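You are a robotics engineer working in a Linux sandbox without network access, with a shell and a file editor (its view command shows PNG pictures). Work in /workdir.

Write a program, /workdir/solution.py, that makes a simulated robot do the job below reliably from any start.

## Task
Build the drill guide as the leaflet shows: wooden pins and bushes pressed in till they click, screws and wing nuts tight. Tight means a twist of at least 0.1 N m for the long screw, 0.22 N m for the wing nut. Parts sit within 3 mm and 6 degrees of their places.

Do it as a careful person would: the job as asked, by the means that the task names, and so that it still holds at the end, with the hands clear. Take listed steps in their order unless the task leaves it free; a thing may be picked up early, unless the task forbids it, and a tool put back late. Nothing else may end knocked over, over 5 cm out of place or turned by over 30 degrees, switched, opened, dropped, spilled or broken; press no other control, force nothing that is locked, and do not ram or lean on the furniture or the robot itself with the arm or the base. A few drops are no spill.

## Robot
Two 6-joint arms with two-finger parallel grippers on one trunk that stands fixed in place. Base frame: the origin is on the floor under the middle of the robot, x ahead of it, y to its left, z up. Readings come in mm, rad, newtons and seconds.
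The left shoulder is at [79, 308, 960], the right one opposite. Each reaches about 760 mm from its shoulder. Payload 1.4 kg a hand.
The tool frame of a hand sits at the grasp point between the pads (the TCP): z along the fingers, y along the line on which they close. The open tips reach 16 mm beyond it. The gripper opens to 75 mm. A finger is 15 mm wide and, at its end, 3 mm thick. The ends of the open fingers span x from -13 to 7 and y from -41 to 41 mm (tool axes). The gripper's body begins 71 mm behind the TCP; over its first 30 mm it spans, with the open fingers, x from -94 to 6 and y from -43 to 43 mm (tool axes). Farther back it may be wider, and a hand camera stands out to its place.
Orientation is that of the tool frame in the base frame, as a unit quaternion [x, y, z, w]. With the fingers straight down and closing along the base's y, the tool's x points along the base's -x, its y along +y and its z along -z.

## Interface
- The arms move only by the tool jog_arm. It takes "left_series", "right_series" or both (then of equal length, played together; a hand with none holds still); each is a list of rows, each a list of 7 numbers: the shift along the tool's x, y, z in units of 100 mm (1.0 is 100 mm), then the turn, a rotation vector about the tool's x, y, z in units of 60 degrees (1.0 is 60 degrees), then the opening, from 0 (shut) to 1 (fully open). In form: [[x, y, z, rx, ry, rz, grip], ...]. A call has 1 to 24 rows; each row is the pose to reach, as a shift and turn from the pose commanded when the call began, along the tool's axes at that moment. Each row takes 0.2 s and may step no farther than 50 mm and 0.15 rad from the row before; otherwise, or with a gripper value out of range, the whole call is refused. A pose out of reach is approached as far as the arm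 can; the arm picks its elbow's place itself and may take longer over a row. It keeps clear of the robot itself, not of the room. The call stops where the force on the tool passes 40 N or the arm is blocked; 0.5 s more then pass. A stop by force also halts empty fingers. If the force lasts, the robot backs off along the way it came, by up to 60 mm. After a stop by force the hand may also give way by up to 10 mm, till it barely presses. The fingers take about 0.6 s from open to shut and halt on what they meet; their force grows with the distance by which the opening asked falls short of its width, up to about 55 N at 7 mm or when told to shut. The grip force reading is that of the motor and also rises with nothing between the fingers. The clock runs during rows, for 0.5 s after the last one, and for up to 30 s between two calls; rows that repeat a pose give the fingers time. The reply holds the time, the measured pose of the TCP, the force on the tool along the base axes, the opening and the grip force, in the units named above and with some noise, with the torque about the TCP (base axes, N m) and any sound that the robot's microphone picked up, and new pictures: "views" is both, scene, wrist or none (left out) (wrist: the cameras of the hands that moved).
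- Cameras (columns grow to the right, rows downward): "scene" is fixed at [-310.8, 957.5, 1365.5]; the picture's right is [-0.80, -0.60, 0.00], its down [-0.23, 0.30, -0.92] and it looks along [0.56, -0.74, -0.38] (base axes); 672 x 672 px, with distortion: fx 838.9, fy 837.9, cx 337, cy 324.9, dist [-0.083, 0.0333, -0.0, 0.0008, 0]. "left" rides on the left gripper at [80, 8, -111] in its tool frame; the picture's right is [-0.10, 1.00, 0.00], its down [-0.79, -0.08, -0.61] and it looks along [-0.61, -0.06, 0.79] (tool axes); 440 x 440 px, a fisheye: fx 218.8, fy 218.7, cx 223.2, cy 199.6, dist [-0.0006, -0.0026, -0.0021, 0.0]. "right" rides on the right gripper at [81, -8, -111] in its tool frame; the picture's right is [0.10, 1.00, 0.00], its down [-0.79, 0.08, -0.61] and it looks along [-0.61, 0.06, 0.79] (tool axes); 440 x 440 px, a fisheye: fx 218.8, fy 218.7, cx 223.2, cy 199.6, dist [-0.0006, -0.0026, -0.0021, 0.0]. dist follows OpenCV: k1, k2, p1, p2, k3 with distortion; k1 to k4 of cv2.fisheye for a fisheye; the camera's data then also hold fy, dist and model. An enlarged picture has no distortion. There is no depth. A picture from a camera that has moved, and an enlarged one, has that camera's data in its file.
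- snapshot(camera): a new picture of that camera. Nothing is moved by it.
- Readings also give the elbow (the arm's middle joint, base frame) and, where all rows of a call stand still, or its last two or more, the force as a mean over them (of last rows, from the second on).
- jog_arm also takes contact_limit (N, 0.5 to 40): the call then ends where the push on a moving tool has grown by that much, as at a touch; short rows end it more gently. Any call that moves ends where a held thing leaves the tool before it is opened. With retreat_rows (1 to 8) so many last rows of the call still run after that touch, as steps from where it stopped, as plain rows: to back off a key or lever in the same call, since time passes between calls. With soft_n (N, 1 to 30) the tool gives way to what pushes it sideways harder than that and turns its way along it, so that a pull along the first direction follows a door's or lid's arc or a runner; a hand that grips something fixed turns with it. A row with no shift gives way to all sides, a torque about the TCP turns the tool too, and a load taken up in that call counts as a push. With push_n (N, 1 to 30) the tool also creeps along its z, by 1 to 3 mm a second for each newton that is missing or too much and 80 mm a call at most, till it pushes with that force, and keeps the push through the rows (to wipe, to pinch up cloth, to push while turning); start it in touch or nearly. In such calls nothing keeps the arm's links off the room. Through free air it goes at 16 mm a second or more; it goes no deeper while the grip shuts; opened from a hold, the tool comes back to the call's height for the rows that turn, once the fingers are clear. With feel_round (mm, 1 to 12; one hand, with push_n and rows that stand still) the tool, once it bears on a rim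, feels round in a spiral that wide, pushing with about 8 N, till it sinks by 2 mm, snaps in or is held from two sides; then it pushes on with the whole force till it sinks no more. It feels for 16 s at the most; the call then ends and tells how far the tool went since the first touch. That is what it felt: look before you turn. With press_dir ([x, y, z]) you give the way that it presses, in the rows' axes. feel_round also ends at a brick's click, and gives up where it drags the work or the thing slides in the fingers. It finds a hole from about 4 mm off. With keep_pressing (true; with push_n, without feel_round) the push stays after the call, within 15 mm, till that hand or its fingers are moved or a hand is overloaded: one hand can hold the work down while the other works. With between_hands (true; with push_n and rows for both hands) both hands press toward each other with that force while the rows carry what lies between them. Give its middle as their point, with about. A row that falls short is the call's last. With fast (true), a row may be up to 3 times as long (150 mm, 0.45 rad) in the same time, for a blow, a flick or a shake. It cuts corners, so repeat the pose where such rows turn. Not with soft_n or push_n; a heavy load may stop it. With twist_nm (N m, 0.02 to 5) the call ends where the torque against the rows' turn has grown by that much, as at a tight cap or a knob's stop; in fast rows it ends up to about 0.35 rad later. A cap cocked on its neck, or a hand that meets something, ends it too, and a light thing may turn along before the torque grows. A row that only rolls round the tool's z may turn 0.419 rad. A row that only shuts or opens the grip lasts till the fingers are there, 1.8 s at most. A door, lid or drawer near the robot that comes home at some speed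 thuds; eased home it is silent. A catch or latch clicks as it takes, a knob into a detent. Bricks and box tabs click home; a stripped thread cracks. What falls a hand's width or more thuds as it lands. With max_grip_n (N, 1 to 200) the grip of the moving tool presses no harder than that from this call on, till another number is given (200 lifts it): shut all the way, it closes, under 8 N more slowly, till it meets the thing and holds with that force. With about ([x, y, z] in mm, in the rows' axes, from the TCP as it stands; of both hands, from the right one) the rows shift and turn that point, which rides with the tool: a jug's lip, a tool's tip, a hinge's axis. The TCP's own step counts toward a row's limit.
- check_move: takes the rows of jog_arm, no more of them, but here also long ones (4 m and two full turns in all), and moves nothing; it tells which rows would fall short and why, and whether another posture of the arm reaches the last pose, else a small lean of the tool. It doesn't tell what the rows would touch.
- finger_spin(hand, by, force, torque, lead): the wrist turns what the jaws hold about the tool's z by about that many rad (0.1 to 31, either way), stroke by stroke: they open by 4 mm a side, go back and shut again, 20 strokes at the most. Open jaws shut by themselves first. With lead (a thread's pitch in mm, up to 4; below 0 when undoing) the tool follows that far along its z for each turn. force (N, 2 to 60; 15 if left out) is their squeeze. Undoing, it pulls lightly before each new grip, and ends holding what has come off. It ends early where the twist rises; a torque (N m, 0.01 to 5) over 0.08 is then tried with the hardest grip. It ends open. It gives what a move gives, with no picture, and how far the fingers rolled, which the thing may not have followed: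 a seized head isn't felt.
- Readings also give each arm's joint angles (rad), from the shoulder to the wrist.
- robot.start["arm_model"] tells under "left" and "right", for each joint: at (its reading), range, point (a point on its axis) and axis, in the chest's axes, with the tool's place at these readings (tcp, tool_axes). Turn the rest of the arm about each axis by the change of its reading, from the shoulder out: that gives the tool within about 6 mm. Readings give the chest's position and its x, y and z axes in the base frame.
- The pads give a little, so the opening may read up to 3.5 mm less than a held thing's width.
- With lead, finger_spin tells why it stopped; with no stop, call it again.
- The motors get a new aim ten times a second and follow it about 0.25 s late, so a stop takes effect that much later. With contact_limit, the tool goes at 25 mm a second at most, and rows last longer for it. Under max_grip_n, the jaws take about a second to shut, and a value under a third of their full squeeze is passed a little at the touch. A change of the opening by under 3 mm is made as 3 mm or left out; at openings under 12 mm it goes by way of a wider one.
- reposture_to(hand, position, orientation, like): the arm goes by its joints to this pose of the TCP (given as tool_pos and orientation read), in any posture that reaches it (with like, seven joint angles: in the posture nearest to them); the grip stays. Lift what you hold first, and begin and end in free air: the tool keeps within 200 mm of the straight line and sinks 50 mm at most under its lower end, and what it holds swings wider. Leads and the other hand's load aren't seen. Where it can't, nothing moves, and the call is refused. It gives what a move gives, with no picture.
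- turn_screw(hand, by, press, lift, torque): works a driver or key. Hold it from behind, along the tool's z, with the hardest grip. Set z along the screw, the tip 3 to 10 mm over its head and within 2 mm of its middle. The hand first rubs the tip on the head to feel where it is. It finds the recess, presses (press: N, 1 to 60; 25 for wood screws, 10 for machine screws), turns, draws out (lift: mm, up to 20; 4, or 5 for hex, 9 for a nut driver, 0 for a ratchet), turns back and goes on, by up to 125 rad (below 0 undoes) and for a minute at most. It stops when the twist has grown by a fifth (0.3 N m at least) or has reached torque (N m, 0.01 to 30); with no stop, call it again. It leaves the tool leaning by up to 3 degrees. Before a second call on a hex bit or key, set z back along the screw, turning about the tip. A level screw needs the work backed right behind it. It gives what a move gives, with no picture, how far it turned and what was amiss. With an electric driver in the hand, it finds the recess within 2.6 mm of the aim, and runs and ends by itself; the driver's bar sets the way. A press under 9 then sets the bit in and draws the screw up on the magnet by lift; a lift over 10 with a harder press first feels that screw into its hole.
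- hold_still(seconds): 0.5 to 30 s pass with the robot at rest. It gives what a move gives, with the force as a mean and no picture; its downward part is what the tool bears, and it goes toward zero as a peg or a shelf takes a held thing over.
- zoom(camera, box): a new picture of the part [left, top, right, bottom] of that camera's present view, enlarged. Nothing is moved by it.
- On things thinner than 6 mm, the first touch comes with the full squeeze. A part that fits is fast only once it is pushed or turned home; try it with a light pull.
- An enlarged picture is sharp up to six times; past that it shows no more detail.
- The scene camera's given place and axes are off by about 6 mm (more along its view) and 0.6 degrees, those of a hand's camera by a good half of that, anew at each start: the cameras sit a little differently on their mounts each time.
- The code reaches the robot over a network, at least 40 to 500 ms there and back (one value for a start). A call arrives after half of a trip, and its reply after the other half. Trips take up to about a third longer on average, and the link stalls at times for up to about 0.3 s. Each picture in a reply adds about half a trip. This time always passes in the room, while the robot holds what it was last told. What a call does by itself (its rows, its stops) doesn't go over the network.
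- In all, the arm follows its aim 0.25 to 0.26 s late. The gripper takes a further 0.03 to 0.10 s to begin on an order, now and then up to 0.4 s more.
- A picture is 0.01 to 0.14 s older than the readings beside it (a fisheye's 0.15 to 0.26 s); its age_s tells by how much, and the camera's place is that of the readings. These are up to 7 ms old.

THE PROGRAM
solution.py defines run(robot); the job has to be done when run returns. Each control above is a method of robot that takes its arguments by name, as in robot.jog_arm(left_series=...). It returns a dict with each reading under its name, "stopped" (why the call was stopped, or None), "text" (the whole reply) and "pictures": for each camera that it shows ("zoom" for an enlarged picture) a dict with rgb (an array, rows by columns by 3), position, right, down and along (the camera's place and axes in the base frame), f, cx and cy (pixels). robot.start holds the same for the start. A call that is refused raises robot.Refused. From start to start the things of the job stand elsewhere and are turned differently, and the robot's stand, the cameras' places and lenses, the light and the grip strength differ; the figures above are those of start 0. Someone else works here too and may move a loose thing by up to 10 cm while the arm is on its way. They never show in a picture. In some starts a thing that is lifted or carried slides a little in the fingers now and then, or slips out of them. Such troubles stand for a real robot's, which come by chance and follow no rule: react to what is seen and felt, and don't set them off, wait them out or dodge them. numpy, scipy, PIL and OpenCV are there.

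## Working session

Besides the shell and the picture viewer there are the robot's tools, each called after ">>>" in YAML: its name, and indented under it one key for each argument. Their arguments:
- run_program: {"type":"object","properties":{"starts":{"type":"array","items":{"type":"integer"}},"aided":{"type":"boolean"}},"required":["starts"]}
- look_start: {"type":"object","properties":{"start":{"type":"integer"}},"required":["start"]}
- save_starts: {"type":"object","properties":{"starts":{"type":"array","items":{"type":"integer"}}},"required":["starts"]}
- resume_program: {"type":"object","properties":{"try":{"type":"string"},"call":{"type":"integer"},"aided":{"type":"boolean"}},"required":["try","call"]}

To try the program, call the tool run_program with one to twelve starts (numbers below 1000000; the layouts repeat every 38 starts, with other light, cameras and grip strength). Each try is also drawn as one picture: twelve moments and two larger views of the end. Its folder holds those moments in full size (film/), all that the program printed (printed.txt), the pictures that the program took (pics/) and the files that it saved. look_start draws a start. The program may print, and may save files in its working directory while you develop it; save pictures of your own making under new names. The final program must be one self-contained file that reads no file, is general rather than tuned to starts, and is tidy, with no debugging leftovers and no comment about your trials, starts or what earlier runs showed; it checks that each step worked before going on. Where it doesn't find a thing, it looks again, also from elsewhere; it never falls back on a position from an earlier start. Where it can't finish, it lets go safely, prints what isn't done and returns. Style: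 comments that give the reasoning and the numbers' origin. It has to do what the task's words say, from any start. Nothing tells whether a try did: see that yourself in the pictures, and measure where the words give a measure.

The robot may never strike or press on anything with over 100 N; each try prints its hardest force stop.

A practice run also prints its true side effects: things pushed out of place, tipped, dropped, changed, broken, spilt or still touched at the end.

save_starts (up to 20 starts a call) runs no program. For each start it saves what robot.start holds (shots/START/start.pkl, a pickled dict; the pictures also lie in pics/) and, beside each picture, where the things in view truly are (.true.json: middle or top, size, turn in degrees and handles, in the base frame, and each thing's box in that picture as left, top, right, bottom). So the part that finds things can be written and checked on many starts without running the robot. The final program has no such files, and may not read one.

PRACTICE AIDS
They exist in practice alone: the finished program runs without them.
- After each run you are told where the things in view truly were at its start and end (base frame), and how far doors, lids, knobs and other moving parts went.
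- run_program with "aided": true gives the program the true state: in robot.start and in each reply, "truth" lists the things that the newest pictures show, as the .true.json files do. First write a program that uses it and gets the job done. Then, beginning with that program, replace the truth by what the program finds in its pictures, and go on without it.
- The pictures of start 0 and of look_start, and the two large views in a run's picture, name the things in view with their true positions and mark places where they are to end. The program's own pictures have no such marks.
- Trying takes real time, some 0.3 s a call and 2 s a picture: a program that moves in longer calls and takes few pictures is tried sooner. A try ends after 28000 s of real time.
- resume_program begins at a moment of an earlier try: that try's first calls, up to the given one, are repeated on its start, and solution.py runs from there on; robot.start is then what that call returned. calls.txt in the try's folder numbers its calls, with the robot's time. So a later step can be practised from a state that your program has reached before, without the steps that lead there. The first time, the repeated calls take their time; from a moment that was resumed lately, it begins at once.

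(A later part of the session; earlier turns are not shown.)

```bash
cd /workdir && cat src/30_arm.py src/50_cell.py
```

```text
# ======================================================================================
# The arms
# ======================================================================================

# Joint ranges and link lengths are those of robot.start["arm_model"], written for the six
# joints that move: base yaw, shoulder, elbow, wrist pitch, wrist yaw, roll.
JOINT_LOW = np.array([-2.5, -1.536, -1.536, -1.536, -1.536, -2.059])
JOINT_HIGH = np.array([2.5, 2.059, 1.483, 1.536, 1.536, 2.059])
JOINT_AXES = np.array([Z, Y, Y, Y, Z, X])
LINKS = np.array([(20, 0, 0), (0, 0, 264), (245, 0, 60), (74, 0, 0), (0, 0, 0), (166.3, 0, -44)], float)
TOOL_AXES = np.array([[0, 0, 1.0], [0, 1, 0], [-1, 0, 0]])
STIFFNESS = np.array([72, 72, 72, 9, 8, 10.0])  # N m per rad, from pressing on the mat
FLEX = 0.25  # mm per N: by so much the readings go on down when the tool is held up
LINK_MASSES = np.array([0, 1.4, 1.0, 0.45, 0.4, 0.7])  # kg, rough: they only shape the sag


def chain(q):
    """The frame of each link at its joint, and last the tool's pose, from the arm's foot."""
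    frames, R, p = [], np.eye(3), np.zeros(3)
    for angle, axis, link in zip(q, JOINT_AXES, LINKS):
        R = R @ turn(axis * angle)
        frames.append(pose(p, R))
        p = p + R @ link
    return frames + [pose(p, R @ TOOL_AXES)]


def joints_for(T):
    """Joint angles for a tool pose (or a stack of them), elbow up. Out of reach, the arm is stretched."""
    wrist = T[..., :3, 3] - 166.3 * T[..., :3, 2] - 44 * T[..., :3, 0]
    yaw = np.arctan2(wrist[..., 1], wrist[..., 0])
    cos, sin = np.cos(yaw)[..., None], np.sin(yaw)[..., None]
    outward, sideways = cos * T[..., 0, :3] + sin * T[..., 1, :3], cos * T[..., 1, :3] - sin * T[..., 0, :3]
    side, roll = np.arcsin(np.clip(sideways[..., 2], -1, 1)), np.arctan2(sideways[..., 0], sideways[..., 1])
    pitch = np.arctan2(-T[..., 2, 2], outward[..., 2])
    out, up = np.hypot(wrist[..., 0], wrist[..., 1]) - 20 - 74 * np.cos(pitch), wrist[..., 2] + 74 * np.sin(pitch)
    upper, fore = 264, np.hypot(245, 60)
    bend = np.arccos(np.clip((out ** 2 + up ** 2 - upper ** 2 - fore ** 2) / (2 * upper * fore), -1, 1))
    shoulder = np.arctan2(out, up) - np.arctan2(fore * np.sin(bend), upper + fore * np.cos(bend))
    elbow = bend - np.arctan2(245, 60)
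    return np.stack([yaw, shoulder, elbow, pitch - shoulder - elbow, side, roll], -1)


def weight_torques(q):
    """What the arm's own weight puts on each joint, N m."""
    frames = chain(q)
    origins = np.array([frame[:3, 3] for frame in frames]) / 1000
    weights = np.outer(LINK_MASSES, -9.81 * Z)
    moments = np.cross((origins[:-1] + origins[1:]) / 2, weights)
    about_joints = np.cumsum(moments[::-1], 0)[::-1] - np.cross(origins[:-1], np.cumsum(weights[::-1], 0)[::-1])
    return np.array([frame[:3, :3] @ axis @ m for frame, axis, m in zip(frames, JOINT_AXES, about_joints)])


def levers(q):
    """How far (m) the fingertips move for one rad of each joint."""
    frames = chain(q)
    tip = place(frames[-1], 12 * Z)
    return np.array([np.cross(frame[:3, :3] @ axis, tip - frame[:3, 3]) for frame, axis in zip(frames, JOINT_AXES)]) / 1000


USUAL_TORQUES = weight_torques([0, 0.7, -0.2, 0.9, 0, 0])  # at work over the mat


def finger_pieces(opening):
    """The two fingers as convex pieces in the tool's frame: a blunt tip, a wedge and a long heel.

    The tips end at 16 mm, but are felt to touch about 1 mm sooner.
    """
    sections = [(17, -5, 3), (-11, -30, 7.5), (-35, -54, 17), (-48, -96, 22), (-71, -96, 28)]  # z, back edge, thickness
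    return [np.vstack([block((back, 6.5), side * (opening / 2 + np.array([0, thick])), (z,))
                       for z, back, thick in piece])
            for side in (-1, 1) for piece in (sections[:2], sections[1:3], sections[2:])]


HAND_PIECES = [block((-96, 8), (-45, 45), (-88, -66)), block((-74, -14), (-30, 30), (-205, -88))]
CAMERA_PIECES = [np.array([(x, y, z) for x, z in ((82, -137), (99, -124), (87, -106), (70, -119)) for y in (-22, 22)], float),
                 block((-14, 72), (-14, 14), (-128, -116))]

# An arm's errors: its foot's place (3), joint zeros (6), sag per N m (6), the camera's seat
# (3 + 3) and the foot's tilt (2). The spreads follow the figures given for the robot.
ERROR_SPREAD = np.r_[150, 150, 3, [0.02] * 6, 1e-5, 0.0015, 0.0015, 0.008, 0.008, 1e-5,
                     [3.5] * 3, [0.007] * 3, [0.012] * 2]


class Arm:
    """One arm. Its methods take and give true poses in the bench's frame."""

    def __init__(self, robot, name, latest):
        self.robot, self.name, self.latest = robot, name, latest
        self.side = 1 if name == "left" else -1
        self.foot = np.array([60.0, 300.0 * self.side, 960.0])
        self.errors = np.zeros(len(ERROR_SPREAD))
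        self.lens = {key: value for key, value in robot.start["pictures"][name].items() if key != "rgb"}
        self.mount = inverse(self.read_pose()) @ shifted(camera_pose(self.lens), -self.foot)
        self.opening, self.aim = 75.0, self.read_pose()
        self.held, self.hold = None, None  # what the fingers hold, and its pose in the tool's frame
        self.span, self.taken_from = 0.0, None  # the opening with which it was taken, and how it lay
        self.free = 0.0  # the upward force that is read with nothing borne
        self.heard = ""  # the sounds that came with this arm's moves

    # ---- between readings and truth

    def read(self, what):
        return self.latest[f"{self.name}_{what}"]

    def read_pose(self):
        axes = Rotation.from_quat(self.read("orientation")).as_matrix()
        return pose(np.array(self.read("tool_pos")) - self.foot, axes)

    def base(self):
        return self.foot + self.errors[:3]

    def stand(self, errors):
        return pose(self.foot + errors[:3], turn((*errors[21:23], 0)))

    def flange(self, q, torques, errors):
        return self.stand(errors) @ chain(q + errors[3:9] + errors[9:15] * torques)[-1]

    def seat(self, errors):
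        return pose(errors[15:18], turn(errors[18:21]))

    def true_pose(self, reading):
        q = joints_for(reading)
        return self.flange(q, weight_torques(q), self.errors)

    def joints(self, T):
        """The joint readings at which the tool truly is at T."""
        q = joints_for(inverse(self.stand(self.errors)) @ T) - self.errors[3:9]
        return q - self.errors[9:15] * weight_torques(q)

    def pose(self):
        return self.true_pose(self.read_pose())

    def eye(self):
        """The camera's true pose in the tool's frame."""
        return self.mount @ self.seat(self.errors)

    def width(self):
        return self.read("gripper_width")

    def slack(self, T):
        """How far (rad) the joints stay from their limits and from a straight elbow at T."""
        q = joints_for(inverse(self.stand(self.errors)) @ T)
        read = q - self.errors[3:9] - self.errors[9:15] * USUAL_TORQUES
        straight = np.minimum(q[..., 2], read[..., 2]) + np.arctan2(245, 60) - 0.25
        return np.minimum(np.minimum(read - JOINT_LOW, JOINT_HIGH - read).min(-1), straight)

    def off_body(self, T):
        """The room (mm) that is left at T between the hand and the robot's own shelf and feet.

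        check_move shows that it keeps the camera's middle 40 mm from them, and the fingers,
        counted as wide open, 20 mm. The shelf ends 90 mm ahead of the shoulders and 90 mm
        under them; the camera keeps 50 mm higher still, or the shelf would block its view.
        """
        points = place(self.aim_for(T), np.vstack([self.mount[:3, 3], *finger_pieces(75)]))
        points[0, 2] -= 50
        shelf = np.hypot(np.maximum(points[:, 0] - 90, 0), np.maximum(points[:, 2] + 90, 0))
        room = np.minimum(shelf, np.hypot(points[:, 0], points[:, 1]) - 50)
        return min(room[0] - 40, room[1:].min() - 20)

    # ---- moving

    def call(self, control, **arguments):
        reply = getattr(self.robot, control)(**arguments)
        self.latest.update(reply)
        self.heard += f"{reply.get('heard') or ''} "
        if reply.get("heard"):  # DEV
            note("HEARD", reply["heard"])  # DEV
        if self.held and self.opening == 0 and abs(self.width() - self.span) > 2.5:
            self.span = self.width()
            self.anchor()
            raise Lost(self.held, "has slipped in the fingers" if self.span > 1.5 else "has slipped out of the fingers")
        return reply

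    def jog(self, rows, **options):
        return self.call("jog_arm", **{f"{self.name}_series": rows}, **options)

    def send(self, aims, **options):
        """Runs through aims, given as the poses that would be read. Returns why it stopped early, if it did."""
        path = [self.aim]
        for aim in aims:
            distance, angle = gap(path[-1], aim)
            count = int(np.ceil(max(distance / 48, angle / 0.146, 1)))
            path += [blend(path[-1], aim, i / count) for i in range(1, count)] + [aim]
        for first in range(1, len(path), 24):
            steps = inverse(self.aim) @ path[first:first + 24]
            reply = self.jog([[*(T[:3, 3] / 100).tolist(), *(turn_vector(T) / np.radians(60)).tolist(),
                               self.opening / 75] for T in steps], **options)
            if reply["stopped"] or "out of reach" in reply["text"]:
                self.anchor()
                return reply["stopped"] or "a pose was out of reach"
            self.aim = path[first + len(steps) - 1]
        return None

    def anchor(self):
        """Makes the present pose the commanded one, where that is no longer known."""
        self.call("reposture_to", hand=self.name, position=self.read("tool_pos"),
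                  orientation=self.read("orientation"), like=self.read("joint angles"))
        self.aim = self.read_pose()

    def aim_for(self, T, push=0.0):
        """What to aim at for the tool to be at T and to push down there (N)."""
        q = self.joints(T)
        return chain(q - levers(q) @ Z * push / STIFFNESS)[-1]

    def line(self, goal, step=20.0, swing=0.12):
        start = self.pose()
        distance, angle = gap(start, goal)
        count = int(np.ceil(max(distance / step, angle / swing, 1)))
        return [blend(start, goal, (i + 1) / count) for i in range(count)]

    def follow(self, poses, wait=2, **options):
        """Runs through poses, bearing what is held. The rows of waiting let the arm come to rest."""
        weight = WEIGHTS.get(self.held.kind, 0) if self.held else 0
        aims = [self.aim_for(T, -weight) for T in poses]
        return self.send(aims + aims[-1:] * wait, **options)

    def aim_moved(self, shift, push=0.0):
        """The aim moved on by a shift (mm) and by more downward push (N).

        Sideways shifts go mostly to the soft wrist joints: the friction of shoulder and elbow
        would swallow them, and in touch they then change the downward push least.
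        """
        arms = levers(joints_for(self.read_pose()))
        yields = arms / STIFFNESS[:, None]
        force = np.linalg.solve(arms.T @ yields, np.multiply(shift, (1, 1, 0)) / 1000) - push * Z
        return chain(joints_for(shifted(self.aim, Z * shift[2])) + yields @ force)[-1]

    def nudge(self, shift=(0, 0, 0), push=0.0, rows=1, wait=2):
        goal = self.aim_moved(shift, push)
        return self.send([blend(self.aim, goal, min((i + 1) / rows, 1)) for i in range(rows + wait)])

    def wiggle(self, *radii):
        """Circles the aim round its place. In touch that is a sideways force of 1 N for 4 mm."""
        return self.send([self.aim_moved(point) for radius in radii for point in circle(radius, 0, count=6)] + [self.aim] * 2)

    def trim(self, goal, across=0.6, up=1.5, tries=5):
        """Takes out the few mm by which friction and sag leave the tool off a pose."""
        for _ in range(tries):
            miss = goal[:3, 3] - self.pose()[:3, 3]
            off = np.array([np.hypot(*miss[:2]) > across] * 2 + [abs(miss[2]) > up])
            if not off.any() or self.nudge(np.clip(miss * off * 0.9, -6, 6)):
                break

    def relax(self):
        """Takes the push off, so that the arm does not spring when it lets go, but stays in touch."""
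        load = self.bearing() - self.free
        if load > 2:
            rest, rows = shifted(self.read_pose(), Z * FLEX * (load - 1)), int(load / 4) + 2
            self.send([blend(self.aim, rest, min((i + 1) / rows, 1)) for i in range(rows + 1)])

    def bearing(self):
        """The upward force on the tool. It is good to about 1 N; the sideways ones are not."""
        return self.read("contact_force")[2]

    def twist(self):
        """The torque (N m) of the roll joint. Its lag behind the aim tells that better than the reading."""
        return STIFFNESS[5] * turn_vector(inverse(self.read_pose()) @ self.aim)[2]

    def grip(self, opening, **options):
        """Moves the fingers alone and returns the opening that they reach."""
        self.opening = float(np.clip(opening, 0, 75))
        self.jog([[0.0] * 6 + [self.opening / 75]] * 3, **options)
        return self.width()

    # ---- looking

    def snapshot(self):
        return View(self, self.robot.snapshot(camera=self.name)["pictures"][self.name])

    def close_up(self, points, margin=6.0):
        """An enlarged picture that holds the given points, with a margin in mm."""
        local = place(inverse(self.pose() @ self.eye()), np.atleast_2d(points))
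        pixels = project(self.lens, local)
        half = np.ptp(pixels, axis=0).max() / 2 + margin * self.lens["f"] / np.linalg.norm(local, axis=1).min()
        half = np.clip(half, 37, 150)  # a box of 74 px is the sixfold enlargement
        centre = np.clip((pixels.min(0) + pixels.max(0)) / 2, half, 439 - half)
        box = np.r_[centre - half, centre + half].tolist()
        return View(self, self.robot.zoom(camera=self.name, box=box)["pictures"]["zoom"])


# ======================================================================================
# Keeping clear of things
# ======================================================================================

def with_margins(*groups):
    """Rows of (x, y, z, margin, side): side tells which finger a point moves with."""
    return np.vstack([np.c_[points, np.full(len(points), margin), np.full(len(points), side)]
                      for points, margin, side in groups])


# The farther from the fingertips, the less exactly a point's place is known.
SHUT = finger_pieces(0)
HAND_SKIN = with_margins((skin(SHUT[0], 3), 0, -1), (skin(SHUT[3], 3), 0, 1),
                         *[(skin(SHUT[i], 7), margin, side) for i, margin, side in ((1, 1.5, -1), (2, 4, -1), (4, 1.5, 1), (5, 4, 1))],
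                         *[(skin(piece, 11), 5, 0) for piece in HAND_PIECES + CAMERA_PIECES])
FINGER_SKIN = HAND_SKIN[HAND_SKIN[:, 4] != 0]
BODY_SKIN = np.vstack([skin(piece, 45) for piece in (HAND_PIECES[0], CAMERA_PIECES[0])])
WRIST_SKIN = with_margins((skin(block((-40, 112), (-38, 38), (-40, 88)), 16), 10, 0))  # on the wrist pitch link


def finger_points(opening):
    return FINGER_SKIN[:, :3] + np.outer(FINGER_SKIN[:, 4], Y * opening / 2)


class Thing:
    """A loose part: what kind it is, where it lies and, once it is built in, its seat."""

    def __init__(self, kind, T):
        self.kind, self.solid, self.pose, self.seat = kind, SOLIDS[kind], T, None
        self.lost = False  # then the pose is only a guess
        self.clicked = False
        self.failures = 0  # tries that came to nothing since it was last put down elsewhere

    @property
    def middle(self):
        return place(self.pose, self.solid.middle)


class Obstacles:
    """Convex pieces standing on the bench."""

    FIXED = [(faces_of(piece), piece) for piece in SUPPORTS + FURNITURE]

    def __init__(self, things, fixed=True):
        self.pieces = self.FIXED * fixed + [(faces @ inverse(thing.pose), place(thing.pose, corners)) for thing in things
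                                            for faces, corners in zip(thing.solid.pieces, thing.solid.parts)]
        self.low, self.high = (np.reshape([bound(corners, 0) for _, corners in self.pieces], (-1, 3)) for bound in (np.min, np.max))

    def heights(self):
        """A map of the tops, with a cell for 2 mm, that starts at x = 0 and y = -800."""
        heights = np.zeros((500, 800), np.float32)
        for i in np.argsort(self.high[:, 2]):
            cells = np.int32(self.pieces[i][1][:, 1::-1] / 2 + (400, 0))
            cv2.fillConvexPoly(heights, cv2.convexHull(cells), self.high[i, 2])
        return heights

    def under_body(self, tools):
        """A quick test, for a stack of tool poses, that nothing reaches up to the hand's body."""
        x, y, z = np.moveaxis(tools[:, :3, :3] @ BODY_SKIN.T + tools[:, :3, 3:], 1, 0)
        return (z > self.heights[np.clip(x // 2, 0, 499).astype(int), np.clip(y // 2 + 400, 0, 799).astype(int)] + 3).all(1)

    def clearance(self, points, margins=0.0, enough=12.0):
        """The least room that the points have beyond their margins, counted up to `enough`."""
        margins = np.broadcast_to(margins, len(points))
        reach = enough + margins.max()
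        across = np.ascontiguousarray(points.T)
        low, high = self.low[:, :, None] - reach, self.high[:, :, None] + reach
        for i in np.nonzero(((low[..., 0] < across.max(1)) & (high[..., 0] > across.min(1))).all(1))[0]:
            near, faces = ((across > low[i]) & (across < high[i])).all(0), self.pieces[i][0]
            if near.any():
                enough = min(enough, ((faces[:, :3] @ across[:, near] + faces[:, 3:]).max(0) - margins[near]).min())
        return enough

    def around(self, arm, T, opening, load=None):
        """The room round a hand at T, and round the points (tool frame) of what it carries."""
        points = HAND_SKIN[:, :3] + np.outer(HAND_SKIN[:, 4], Y * opening / 2)
        wrist = shifted(chain(joints_for(shifted(T, -arm.base())))[3], arm.base())
        room = min(self.clearance(place(T, points), HAND_SKIN[:, 3]),
                   self.clearance(place(wrist, WRIST_SKIN[:, :3]), WRIST_SKIN[:, 3]))
        if T[0, 3] - arm.base()[0] < 290:
            room = min(room, arm.off_body(T) - 3)
        return room if load is None else min(room, self.clearance(place(T, load)))


class Cell:
    """The two arms and all that is known of the bench."""

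    def __init__(self, robot):
        latest = dict(robot.start)
        self.left, self.right = self.arms = [Arm(robot, name, latest) for name in ("left", "right")]
        self.things = []
        self.lane = []  # convex pieces: the board's way, which is to be kept free
        self.misses = []  # kinds and places where a close look found no such part

    def all(self, kind):
        return [thing for thing in self.things if thing.kind == kind]

    @property
    def board(self):
        return self.all("board")[0]

    def on_board(self):
        """The board, what is built onto it and what lies on it."""
        def rides(thing):
            local = place(inverse(self.board.pose), thing.middle)
            return thing.seat or (abs(local[:2]) < self.board.solid.high[:2]).all() and local[2] > 21

        return [thing for thing in self.things if thing is self.board or rides(thing)]

    def move(self, thing, T):
        """Takes up a new pose of a thing. If it is part of the work, all of the work goes with it."""
        change = T @ inverse(thing.pose)
        for other in self.on_board() if thing is self.board or thing.seat else [thing]:
            other.pose = change @ other.pose

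    def obstacles(self, *without):
        held = [arm.held for arm in self.arms]
        return Obstacles([thing for thing in self.things if thing not in held + list(without)])

    def other(self, arm):
        return self.right if arm is self.left else self.left

    def home(self, arm):
        """Up and to its own side, where the arm is out of the other one's way."""
        return pose(arm.base() + (215, 40 * arm.side + 35, 20), hand_axes(0, 0))

    def park(self, arm):
        if gap(arm.pose(), self.home(arm))[0] > 25:
            self.travel(arm, self.home(arm), alone=False)

    def route(self, arm, start, goal):
        """Poses from start to goal: up, across by the joints, and down; as low as is free.

        Returns the roomiest way that was tried, and by how much (mm) its room falls short.
        """
        obstacles = self.obstacles()
        load = arm.held and place(arm.hold, arm.held.solid.skin)

        def room(T):
            return obstacles.around(arm, T, arm.opening, load) if arm.slack(T) > 0 else -50

        def raised(T, height, pull):
            """Far out it has to be drawn in to get up, and close to the robot pushed out."""
            inward = unit((arm.base() - T[:3, 3]) * (1, 1, 0))
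            return shifted(T, Z * max(height - T[2, 3], 0) + inward * pull * (1 if T[0, 3] > arm.errors[0] + 380 else -0.6))

        def straight(A, B):
            count = int(np.ceil(gap(A, B)[0] / 15))
            return [blend(A, B, (i + 1) / count) for i in range(count)]

        least = [min(6, room(T) - 0.5) for T in (start, goal)]
        lowest, best = min(start[2, 3], goal[2, 3]), (None, np.inf)
        for rise, pull in sorted(itertools.product((0, 25, 50, 80, 120, 170, 230), (0, 25, 60, 120)), key=sum):
            up, down = (raised(T, lowest + rise, pull) for T in (start, goal))
            a, b = arm.joints(up), arm.joints(down)
            count = int(np.ceil(max(abs(b - a) @ (500, 500, 400, 220, 170, 45) / 45, abs(b - a).sum() / 0.17, 1)))
            across = [arm.true_pose(chain(a + (b - a) * (i + 1) / count)[-1]) for i in range(count)]
            legs = straight(start, up), across, straight(down, goal)
            needs, lack = (least[0], 6 if count > 2 else min(least), least[1]), 0.0
            for T, need in ((T, need) for leg, need in zip(legs, needs) for T in leg):
                lack = max(lack, need - room(T))
                if lack >= best[1]:
                    break
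            else:
                best = [T for leg in legs for T in leg], lack
            if best[1] == 0:
                break
        return best

    def travel(self, arm, goal, alone=True):
        if alone:
            self.park(self.other(arm))
        for _ in range(3):
            poses, lack = self.route(arm, arm.pose(), goal)
            if lack > 0:
                there, back = self.route(arm, arm.pose(), self.home(arm)), self.route(arm, self.home(arm), goal)
                if max(there[1], back[1]) < lack:
                    poses, lack = there[0] + back[0], max(there[1], back[1])
            if lack > 4:
                raise Trouble(f"no free way for the {arm.name} hand")
            stopped = arm.follow(poses)
            if not stopped:
                return
        raise Trouble(f"the {arm.name} arm was stopped on its way: {stopped}")

    def viewpoint(self, arm, x, y, z, yaw, lean):
        """The asked pose, or one drawn back and leant forward till it is free and in reach.

        All of the hand stays 20 mm over the studs, the tallest of the things that may not be known yet.
        """
        obstacles = self.obstacles()
        for back in range(0, 200, 15):
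            inward = unit((arm.base() - (x, y, z)) * (1, 1, 0))
            T = pose((x, y, z + back / 4) + back * inward, hand_axes(yaw, lean + back / 8))
            T = shifted(T, Z * max(MAT + 70 - lowest_of_hand(T[None], 75)[0], 0))
            if arm.slack(T) > 0.08 and obstacles.around(arm, T, arm.opening) >= 12:
                return T
        return None
```

```bash
cd /workdir && cat src/65_grasps.py src/70_handling.py
```

```text
# ======================================================================================
# Choosing grasps
# ======================================================================================

# Where the pads take a part: the height on its axis, the axis along which they close, the
# width there, and how much worse that is than the first choice. A grip from end to end
# cannot set a part upright; it serves to fetch one that lies awkwardly.
BUSH_GRIPS = [(19, Y, 18, 0), (16, Y, 18, 0.2), (10.5, Z, 21, 3)]
GRIPS = {
    "pin": [(36, Y, 10, 0), (22, Y, 10, 1), (22, Z, 44, 3)],
    "blue bush": BUSH_GRIPS, "red bush": BUSH_GRIPS,
    "index pin": [(31, Y, 20, 0), (20.5, Z, 41, 4)],
    "screw": [(26, Y, 6, 0), (20, Y, 6, 0.4), (39.5, Y, 11, 3), (21, Z, 42, 4)],
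    "wing nut": [(16.5, Y, 38.4, 0), (5.75, Z, 11.5, 0)],
    "washer": [(1, Y, 24, 0)],
    "stop block": [(13, Y, 36, 0), (13, X, 49, 0.3)],
    "fence": [(12, X, 30, 0)], "plate": [(7.5, X, 50, 0)],
}
# Where on the pads (x and z of the tool), and how much worse: low parts get only a corner.
PADS = [(0, 10, 0), (0, 12.5, 0.3), (3, 13.5, 0.6), (-2.5, 13.5, 0.6), (4.3, 15, 1.2), (-3.5, 15, 1.2)]
LEANS = np.r_[-39:-27:3, -27:42:6, 42:57:3, 57, 63]
SPINS = np.array([flat_pose(0, 0, 0, angle) for angle in np.radians(np.arange(0, 360, 15))])


def lean_of(T):
    return np.degrees(np.arctan2(-T[..., 2, 0], -T[..., 2, 2]))


def strain(arm, T):
    """How awkward tool poses (a stack) are; infinite where they are out of reach.

    At a lean of 15 degrees the fingertips are straight under the wrist, which suits pushing
    and turning. Near a joint's limit or a straight elbow the arm settles less exactly.
    """
    slack = arm.slack(T)
    cost = ((lean_of(T) - 15) / 30) ** 2 + np.minimum((T[..., 2, 1] / 0.3) ** 2, 3) + 3 * np.maximum(1 - slack / 0.45, 0) ** 2
    return np.where(np.minimum(slack, arm.slack(pose(25 * Z) @ T)) > 0.04, cost, np.inf)


def fine_strain(arm, T):
    """As strain, for finding a hole: past 28 degrees of lean the camera sees its rim nearly edge on."""
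    return 1.5 * strain(arm, T) + np.maximum(lean_of(T) - 28, 0) ** 2 / 40


def turning_strain(arm, T):
    """As fine_strain, for a hand that goes on to turn what it holds clockwise, by half a turn if it can."""
    later = [T.copy() for _ in range(4)]
    for i, turned in enumerate(later):
        turned[..., :3, :3] = turn(-Z * (i + 1) * np.pi / 4) @ T[..., :3, :3]
    return fine_strain(arm, T) + 2.5 * np.logical_or.accumulate([arm.slack(turned) < 0.08 for turned in later]).sum(0)


def ease(arm, points, measure=strain):
    """The least strain with which an arm gets its fingertips to each point."""
    tools = np.array([pose(axes=hand_axes(yaw, lean)) for yaw in range(-90, 91, 30) for lean in range(5, 56, 10)])
    tools = np.tile(tools, (len(points), 1, 1, 1))
    tools[..., :3, 3] = points[:, None] + 25 * Z
    return np.minimum(measure(arm, tools).min(1), 50)


def cramp(obstacles, arm, T, opening):
    """How tight it is round a hand that comes down to T. Its tips may get close to what is below."""
    if obstacles.around(arm, T, opening) < 0.2:
        return np.inf
    room = min(obstacles.around(arm, shifted(T, height * Z), opening) for height in (3, 20))
    return 3 * max(1 - room / 3, 0) ** 2 if room > 0.2 else np.inf


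def flips(kind, T):
    """The poses in which a part looks the same as at T, spins of round parts aside."""
    axes = {"stop block": (X, Y, Z), "fence": (Z,), "wing nut": (Z,), "pin": (Y,), "washer": (Y,)}.get(kind, ())
    return [T] + [T @ swung(np.eye(4), SOLIDS[kind].middle, np.pi * axis) for axis in axes]


def nearest_alike(kind, T, other):
    """Of the poses in which a part looks as at T, the one that is turned least from another."""
    if kind not in ROUND:
        return min(flips(kind, T), key=lambda A: gap(A, other)[1])
    T = max(flips(kind, T), key=lambda A: A[:3, 2] @ other[:3, 2])
    mix = T[:3, :2].T @ other[:3, :2]
    return T @ flat_pose(0, 0, 0, np.arctan2(mix[1, 0] - mix[0, 1], mix[0, 0] + mix[1, 1]))


class Places:
    """The poses in which a part may be put down, each with how much worse it is than the best."""

    def __init__(self, cell, thing, poses, costs=0.0, early=0.0, measure=strain):
        """early: the hand may let go that much (mm) before the part is down."""
        self.poses, self.costs = np.array(poses), np.broadcast_to(costs, len(poses))
        self.obstacles, self.early, self.strain = cell.obstacles(thing), early, measure
        self.beside = Obstacles([other for other in cell.things if other is not thing and other.kind not in SLABS], False)

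    def bounds(self, arm, hold):
        """What each costs with this hold at the least, before the room round the hand is looked at."""
        return self.strain(arm, self.tools(hold)) + self.costs

    def tools(self, hold):
        return pose(Z * self.early) @ self.poses @ inverse(hold)

    def best(self, arm, hold, opening):
        """The cost and the pose of the best one for this hold, or infinity and None."""
        tools, best = self.tools(hold), (np.inf, None)
        order = np.nonzero(lowest_of_hand(tools, 0) > MAT - 2)[0]
        costs = np.full(len(tools), np.inf)
        costs[order] = self.strain(arm, tools[order]) + self.costs[order]
        order = np.argsort(costs)[:min(np.isfinite(costs).sum(), 300)]
        for i in order[self.obstacles.under_body(tools[order])][:20]:
            if costs[i] >= best[0]:
                break
            T = tools[i]
            # The fingers may take a part up to 6 mm deeper than planned; their heels then come down on its neighbours.
            snug = self.beside.clearance(place(shifted(T, -6 * Z), finger_points(opening)), enough=2)
            cost = costs[i] + cramp(self.obstacles, arm, T, opening) + min(2 - snug, 6)
            best = (cost, self.poses[i]) if cost < best[0] else best
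        return best


class Grasp:
    """An arm, the pose of its tool and its opening, and the part's pose in the shut fingers."""

    def __init__(self, arm, T, opening, width, hold, cost):
        self.arm, self.pose, self.opening, self.width, self.hold, self.cost = arm, T, opening, width, hold, cost


def closing_frames(kind, T, axis):
    """The part's like poses whose closing axis is near enough to level, each with that axis."""
    frames = flips(kind, T)
    if kind in ROUND and 15 < tilt_of(T) < 165:  # it is the same at any roll
        frames = [A @ flat_pose(0, 0, 0, np.arctan(A[2, 1] / (A[2, 0] + 1e-9))) for A in frames]
    if kind in ROUND and axis is Y:
        pairs = [(A @ spin, 1) for A in frames for spin in SPINS]
    else:
        pairs = itertools.product(frames, (1, -1))
    return [(A, sign * A[:3, :3] @ axis) for A, sign in pairs if abs(A[2, :3] @ axis) < 0.55]


def candidates(thing, skews):
    """All grasps of a part: tool poses, the part's poses once gripped, widths and costs.

    A skew is an angle by which the closing fingers turn the part on the mat.
    """
    rows = []
    leant = [(pose(axes=turn(-Y * np.radians(lean))) @ pose((-x, 0, -z)), cost) for lean in LEANS for x, z, cost in PADS]
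    for (height, axis, width, cost), skew in itertools.product(GRIPS[thing.kind], skews):
        aligned = swung(thing.pose, place(thing.pose, Z * height), Z * np.radians(skew))
        for A, closing in closing_frames(thing.kind, aligned, axis):
            risk, above = abs(skew) / 8, np.eye(4)
            if thing.kind == "wing nut" and axis is Z:
                above = pose(-5 * Z)  # between the wings there is no room for a finger
            elif thing.kind == "wing nut" and tilt_of(A) > 45:
                # One wing lies on the floor. At half the nut's roll a finger gets there, but it may well roll on.
                closing, risk = unit(closing * (1, 1, 0.5)), risk + 10
            across = unit(np.cross(closing, -Z))
            upright = pose(place(A, Z * height), np.c_[across, closing, np.cross(across, closing)]) @ above
            rows += [(upright @ offset, A, width, cost + worse + risk) for offset, worse in leant]
    return map(np.array, zip(*rows))


def lowest_of_hand(tools, widths, drop=0.0):
    """The height of the hand's lowest point for each tool pose. Its body may hang `drop` over an edge."""
    fingers = (tools[:, 2, :3] @ np.vstack(SHUT).T).min(1) - abs(tools[:, 2, 1]) * widths / 2
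    body = (tools[:, 2, :3] @ np.vstack(HAND_PIECES + CAMERA_PIECES).T).min(1) - 5
    return tools[:, 2, 3] + np.minimum(fingers, body + drop)


def choose_grasp(cell, thing, places, skews=(0,)):
    """The best grasp with which a part can be both taken and put in one of the places, or None."""
    obstacles, itself = cell.obstacles(thing), Obstacles([thing], fixed=False)
    alone = Obstacles([Thing(thing.kind, np.eye(4))], fixed=False)
    tools, parts, widths, costs = candidates(thing, skews)
    floor = floor_at(cell, thing.middle[None], thing)[0]
    costs = np.where((lowest_of_hand(tools, widths, floor - TABLE) > floor) & obstacles.under_body(tools), costs, np.inf)
    # After failures, a changing preference for some heading keeps the same grasp from being tried for ever.
    costs = costs + min(thing.failures, 2) * (1 + tools[:, :2, :2].sum(2) @ circle(0.7, 0, count=5)[2 * thing.failures % 5, :2])
    priors = np.array([costs + strain(arm, tools) for arm in cell.arms])
    best, least, placing = None, np.inf, {}
    for side, i in zip(*np.unravel_index(np.argsort(priors, None), priors.shape)):
        if priors[side, i] >= least:
            break
        arm, T, width, hold = cell.arms[side], tools[i], widths[i], inverse(tools[i]) @ parts[i]
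        key = (side, *np.rint(hold[:3] * (20, 20, 20, 1)).flat)
        if key not in placing and alone.clearance(place(inverse(hold), finger_points(width + 1.5))) < 0.3:
            placing[key] = np.inf
        for extra, worse in ((10, 0), (6, 0.5), (22, 0.5), (34, 1)):
            cost, opening = priors[side, i] + worse, min(width + extra, 75)
            if cost + placing.get(key, 0) < least and itself.clearance(place(T, finger_points(opening))) > 2.4:
                cost += cramp(obstacles, arm, T, opening)
                if cost < least and key not in placing:
                    placing[key] = places.best(arm, hold, width + 6)[0]
                if cost + placing.get(key, 0) < least:
                    least = cost + placing[key]
                    best = Grasp(arm, T, opening, width, hold, least)
    return best


# ======================================================================================
# Taking and putting
# ======================================================================================

HOVER = 22.0  # mm over a grasp: the fingers do not hide the part yet
TIP = np.array([2.0, 0, 17])  # in the tool's frame: what touches first at a usual lean
SURE = 0.33  # the bare mat bears a part's edges out to 0.25 at the most
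SLABS = ("board", "fence", "plate")


def slab_fit(solid, T, views, cover=(), reach=3.0, pivot=None):
    return fit(solid, T, views, freedom((3 * X, 3 * Y, 0.4 * Z), (0.02 * Z,)), reach, cover, pivot)


def look_at(cell, arm, thing):
    """Updates a part's pose from close by. False where it is not there."""
    if thing.kind in SLABS:
        view, cover = arm.snapshot(), neighbours(cell, thing, thing.middle)
        guesses = [thing.pose @ flat_pose(0, 0, 0, yaw) for yaw in np.radians((-3, -1.5, 0, 1.5, 3))]
        T = search(thing.solid, guesses, [view], grid(8, 1.5), cover, most=200)[0]
        T, support = slab_fit(thing.solid, T, [view], cover)
    else:
        view = arm.close_up(place(thing.pose, thing.solid.corners), 12)
        T, support = recognise(cell, thing.kind, thing.middle, [view], view_grid(view, thing.middle, 9, 0.8, 0.55), thing)
    note("look", thing.kind, (view, thing.solid, T), support, place(T, thing.solid.middle) - thing.middle, tilt_of(T))
    if support > SURE:
        thing.pose = nearest_alike(thing.kind, T, thing.pose)
    return support > SURE


def come_down(arm, goal, floor):
    """Lowers the open hand to a grasp. Where a pad has to meet the part very low, it feels for the floor."""
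    arm.follow(arm.line(shifted(goal, 4 * Z), 6))
    arm.trim(shifted(goal, 4 * Z), up=4.5)
    room = place(goal, finger_points(arm.opening))[:, 2].min() - floor
    pad = place(goal, 12 * Z)[2] - abs(goal[2, 1]) * arm.opening
    lower(arm, goal, room + 4 if pad - floor < 6.5 else 0, 1.8)
    if arm.bearing() - arm.free < 1.8:
        arm.trim(goal, 1.5, 1.8)
    elif np.hypot(*(goal - arm.pose())[:2, 3]) > 2:  # leaning fingers skid forward as they touch
        level = arm.pose()[2, 3] - goal[2, 3] + 0.7
        arm.relax()
        arm.trim(shifted(goal, level * Z), 1.5, 1.5, 3)


def lower(arm, goal, depth, most, touching=False):
    """Goes down past `goal` by up to `depth`, holding its x and y, till something bears `most` N.

    Returns how far below the goal the tool has come. Unless it may be touching already, its
    first readings tell what force is read with nothing borne.
    """
    readings = [arm.bearing()]
    for _ in range(30):
        if not touching:
            arm.free = np.median(readings[:3])
        miss, load = goal[:3, 3] - arm.pose()[:3, 3], readings[-1] - arm.free
        sunk = miss[2] - FLEX * max(load, 0)
        note("lower", miss, load)
        if sunk > depth - 0.7 or load > most:
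            break
        across = np.clip(miss * (0.7, 0.7, 0), -2, 2)
        # In free air a step of the aim goes straight down; in touch it has to be a straight force.
        stopped = (arm.nudge(push=min(1.5 + load / 3, 0.7 + most - load), wait=1) if load > 1.8
                   else arm.nudge(across - Z * min(depth - sunk + 0.5, 3.0 if sunk < 3 else 5.0), wait=1))
        if stopped:
            raise Trouble(f"the {arm.name} hand was stopped on its way down: {stopped}")
        readings.append(arm.bearing())
    return sunk


def rise(arm, height):
    """Straight up, slowly at first, as the fingers or the part may still be between things."""
    start = arm.pose()
    steps = [shifted(start, Z * dz) for dz in np.arange(3, height + 1, 4.0)]
    return arm.follow([T for T in steps if arm.slack(T) > 0] or [start])


def take(cell, thing, grasp):
    """Takes a part with a planned grasp. False where the part turns out to lie otherwise."""
    arm, expected = grasp.arm, thing.pose
    arm.opening = grasp.opening
    cell.travel(arm, shifted(grasp.pose, HOVER * Z))
    if not look_at(cell, arm, thing):
        raise Lost(thing, "is not where it was seen")
    goal = thing.pose @ inverse(expected) @ grasp.pose
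    if gap(goal, grasp.pose)[0] > 8 or gap(goal, grasp.pose)[1] > 0.12 or np.isinf(cramp(cell.obstacles(thing), arm, shifted(goal, 1.5 * Z), arm.opening)):
        return False
    come_down(arm, goal, floor_at(cell, thing.middle[None], thing)[0])
    before = arm.pose()
    # Shut in two steps, the fingers do not flick away a part that they have caught badly.
    width = arm.grip(grasp.width - 6)
    if arm.opening and width > grasp.width - 4:
        width = arm.grip(0)
    note("grip", width, grasp.width, (inverse(goal) @ before)[:3, 3], (inverse(before) @ arm.pose())[:3, 3])
    if not grasp.width - 4 < width < grasp.width + 2.5:
        thing.failures += 1
        let_go(cell, arm, grasp.opening)
        return False
    # The pads centre the part; along and across them it is where the hand came to rest.
    arm.held, arm.hold = thing, pose((inverse(blend(before, arm.pose(), 0.5)) @ goal)[:3, 3] * (1, 0, 1)) @ grasp.hold
    arm.span, arm.taken_from = width, thing.pose
    rise(arm, 28)
    return True


def let_go(cell, arm, opening):
    """Opens the fingers and gets clear. If one is under the part, it is first drawn out like a spatula."""
    arm.relax()
    under = abs(arm.pose()[2, 1]) > 0.7
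    arm.grip(arm.width() + 6 if under else opening)
    if arm.held:
        arm.held.pose, arm.held = arm.pose() @ arm.hold, None
    if under:
        arm.follow([shifted(arm.pose(), unit(arm.pose()[:3, 2] * (1, 1, 0)) * -way) for way in range(4, 25, 4)])
    rise(arm, HOVER)


def put_down(cell, arm, target, opening):
    """Sets the held part down on a level top, by touch."""
    cell.travel(arm, shifted(target @ inverse(arm.hold), 10 * Z))
    look_in_hand(arm, arm.close_up(place(arm.pose() @ arm.hold, arm.held.solid.corners), 12))
    goal = target @ inverse(arm.hold)
    arm.follow(arm.line(shifted(goal, 4 * Z), 3))
    lower(arm, goal, 10, 2.2 + WEIGHTS.get(arm.held.kind, 0))
    thing = arm.held
    let_go(cell, arm, opening)
    if thing.kind in RIGHTS_ITSELF and tilt_of(thing.pose) < 35:
        thing.pose = swung(thing.pose, thing.pose[:3, 3], unit(np.cross(thing.pose[:3, 2], Z)) * np.radians(tilt_of(thing.pose)))
    thing.pose = let_down(cell, thing.kind, thing.pose, thing)


def look_in_hand(arm, view, afresh=True):
    """Updates the hold from a picture.

    afresh: the part has been carried, so it may have slid down or turned between the pads.
    """
    solid, T = arm.held.solid, view.tool @ arm.hold
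    closing, pad = view.tool[:3, 1], place(view.tool, 11 * Z)
    level = unit(np.cross(closing, Z))
    shifts = (2 * Z, 2.5 * unit(pad - view.eye)) if afresh else ()
    free = freedom((*shifts, 0.6 * level, 0.5 * closing), (0.015 * closing, 0.015 * level, 0.02 * Z))
    guesses = [(T, 0)]
    if afresh:
        slides = np.array([up * Z + side * closing for up in np.arange(-7, 7.1, 0.5) for side in (-1, -0.5, 0, 0.5, 1)])
        guesses += [(search(solid, [swung(T, pad, closing * angle)], [view], slides, most=200)[0], 0.02 + 0.6 * abs(angle))
                    for angle in (0, -0.06, 0.06, -0.13, 0.13)]
    fits = [(*fit(solid, guess, [view], free, 1.2 if afresh else 0.6, pivot=pad), doubt) for guess, doubt in guesses]
    T, support, _ = max(fits, key=lambda result: result[1] - result[2])
    note("in hand", arm.held.kind, (view, solid, T), support, (T - view.tool @ arm.hold)[:3, 3], np.degrees(turn_vector(inverse(arm.hold) @ inverse(view.tool) @ T)))
    if support < 0.25:
        raise Lost(arm.held, "does not sit in the fingers as it was taken")
    arm.hold = inverse(view.tool) @ T
```

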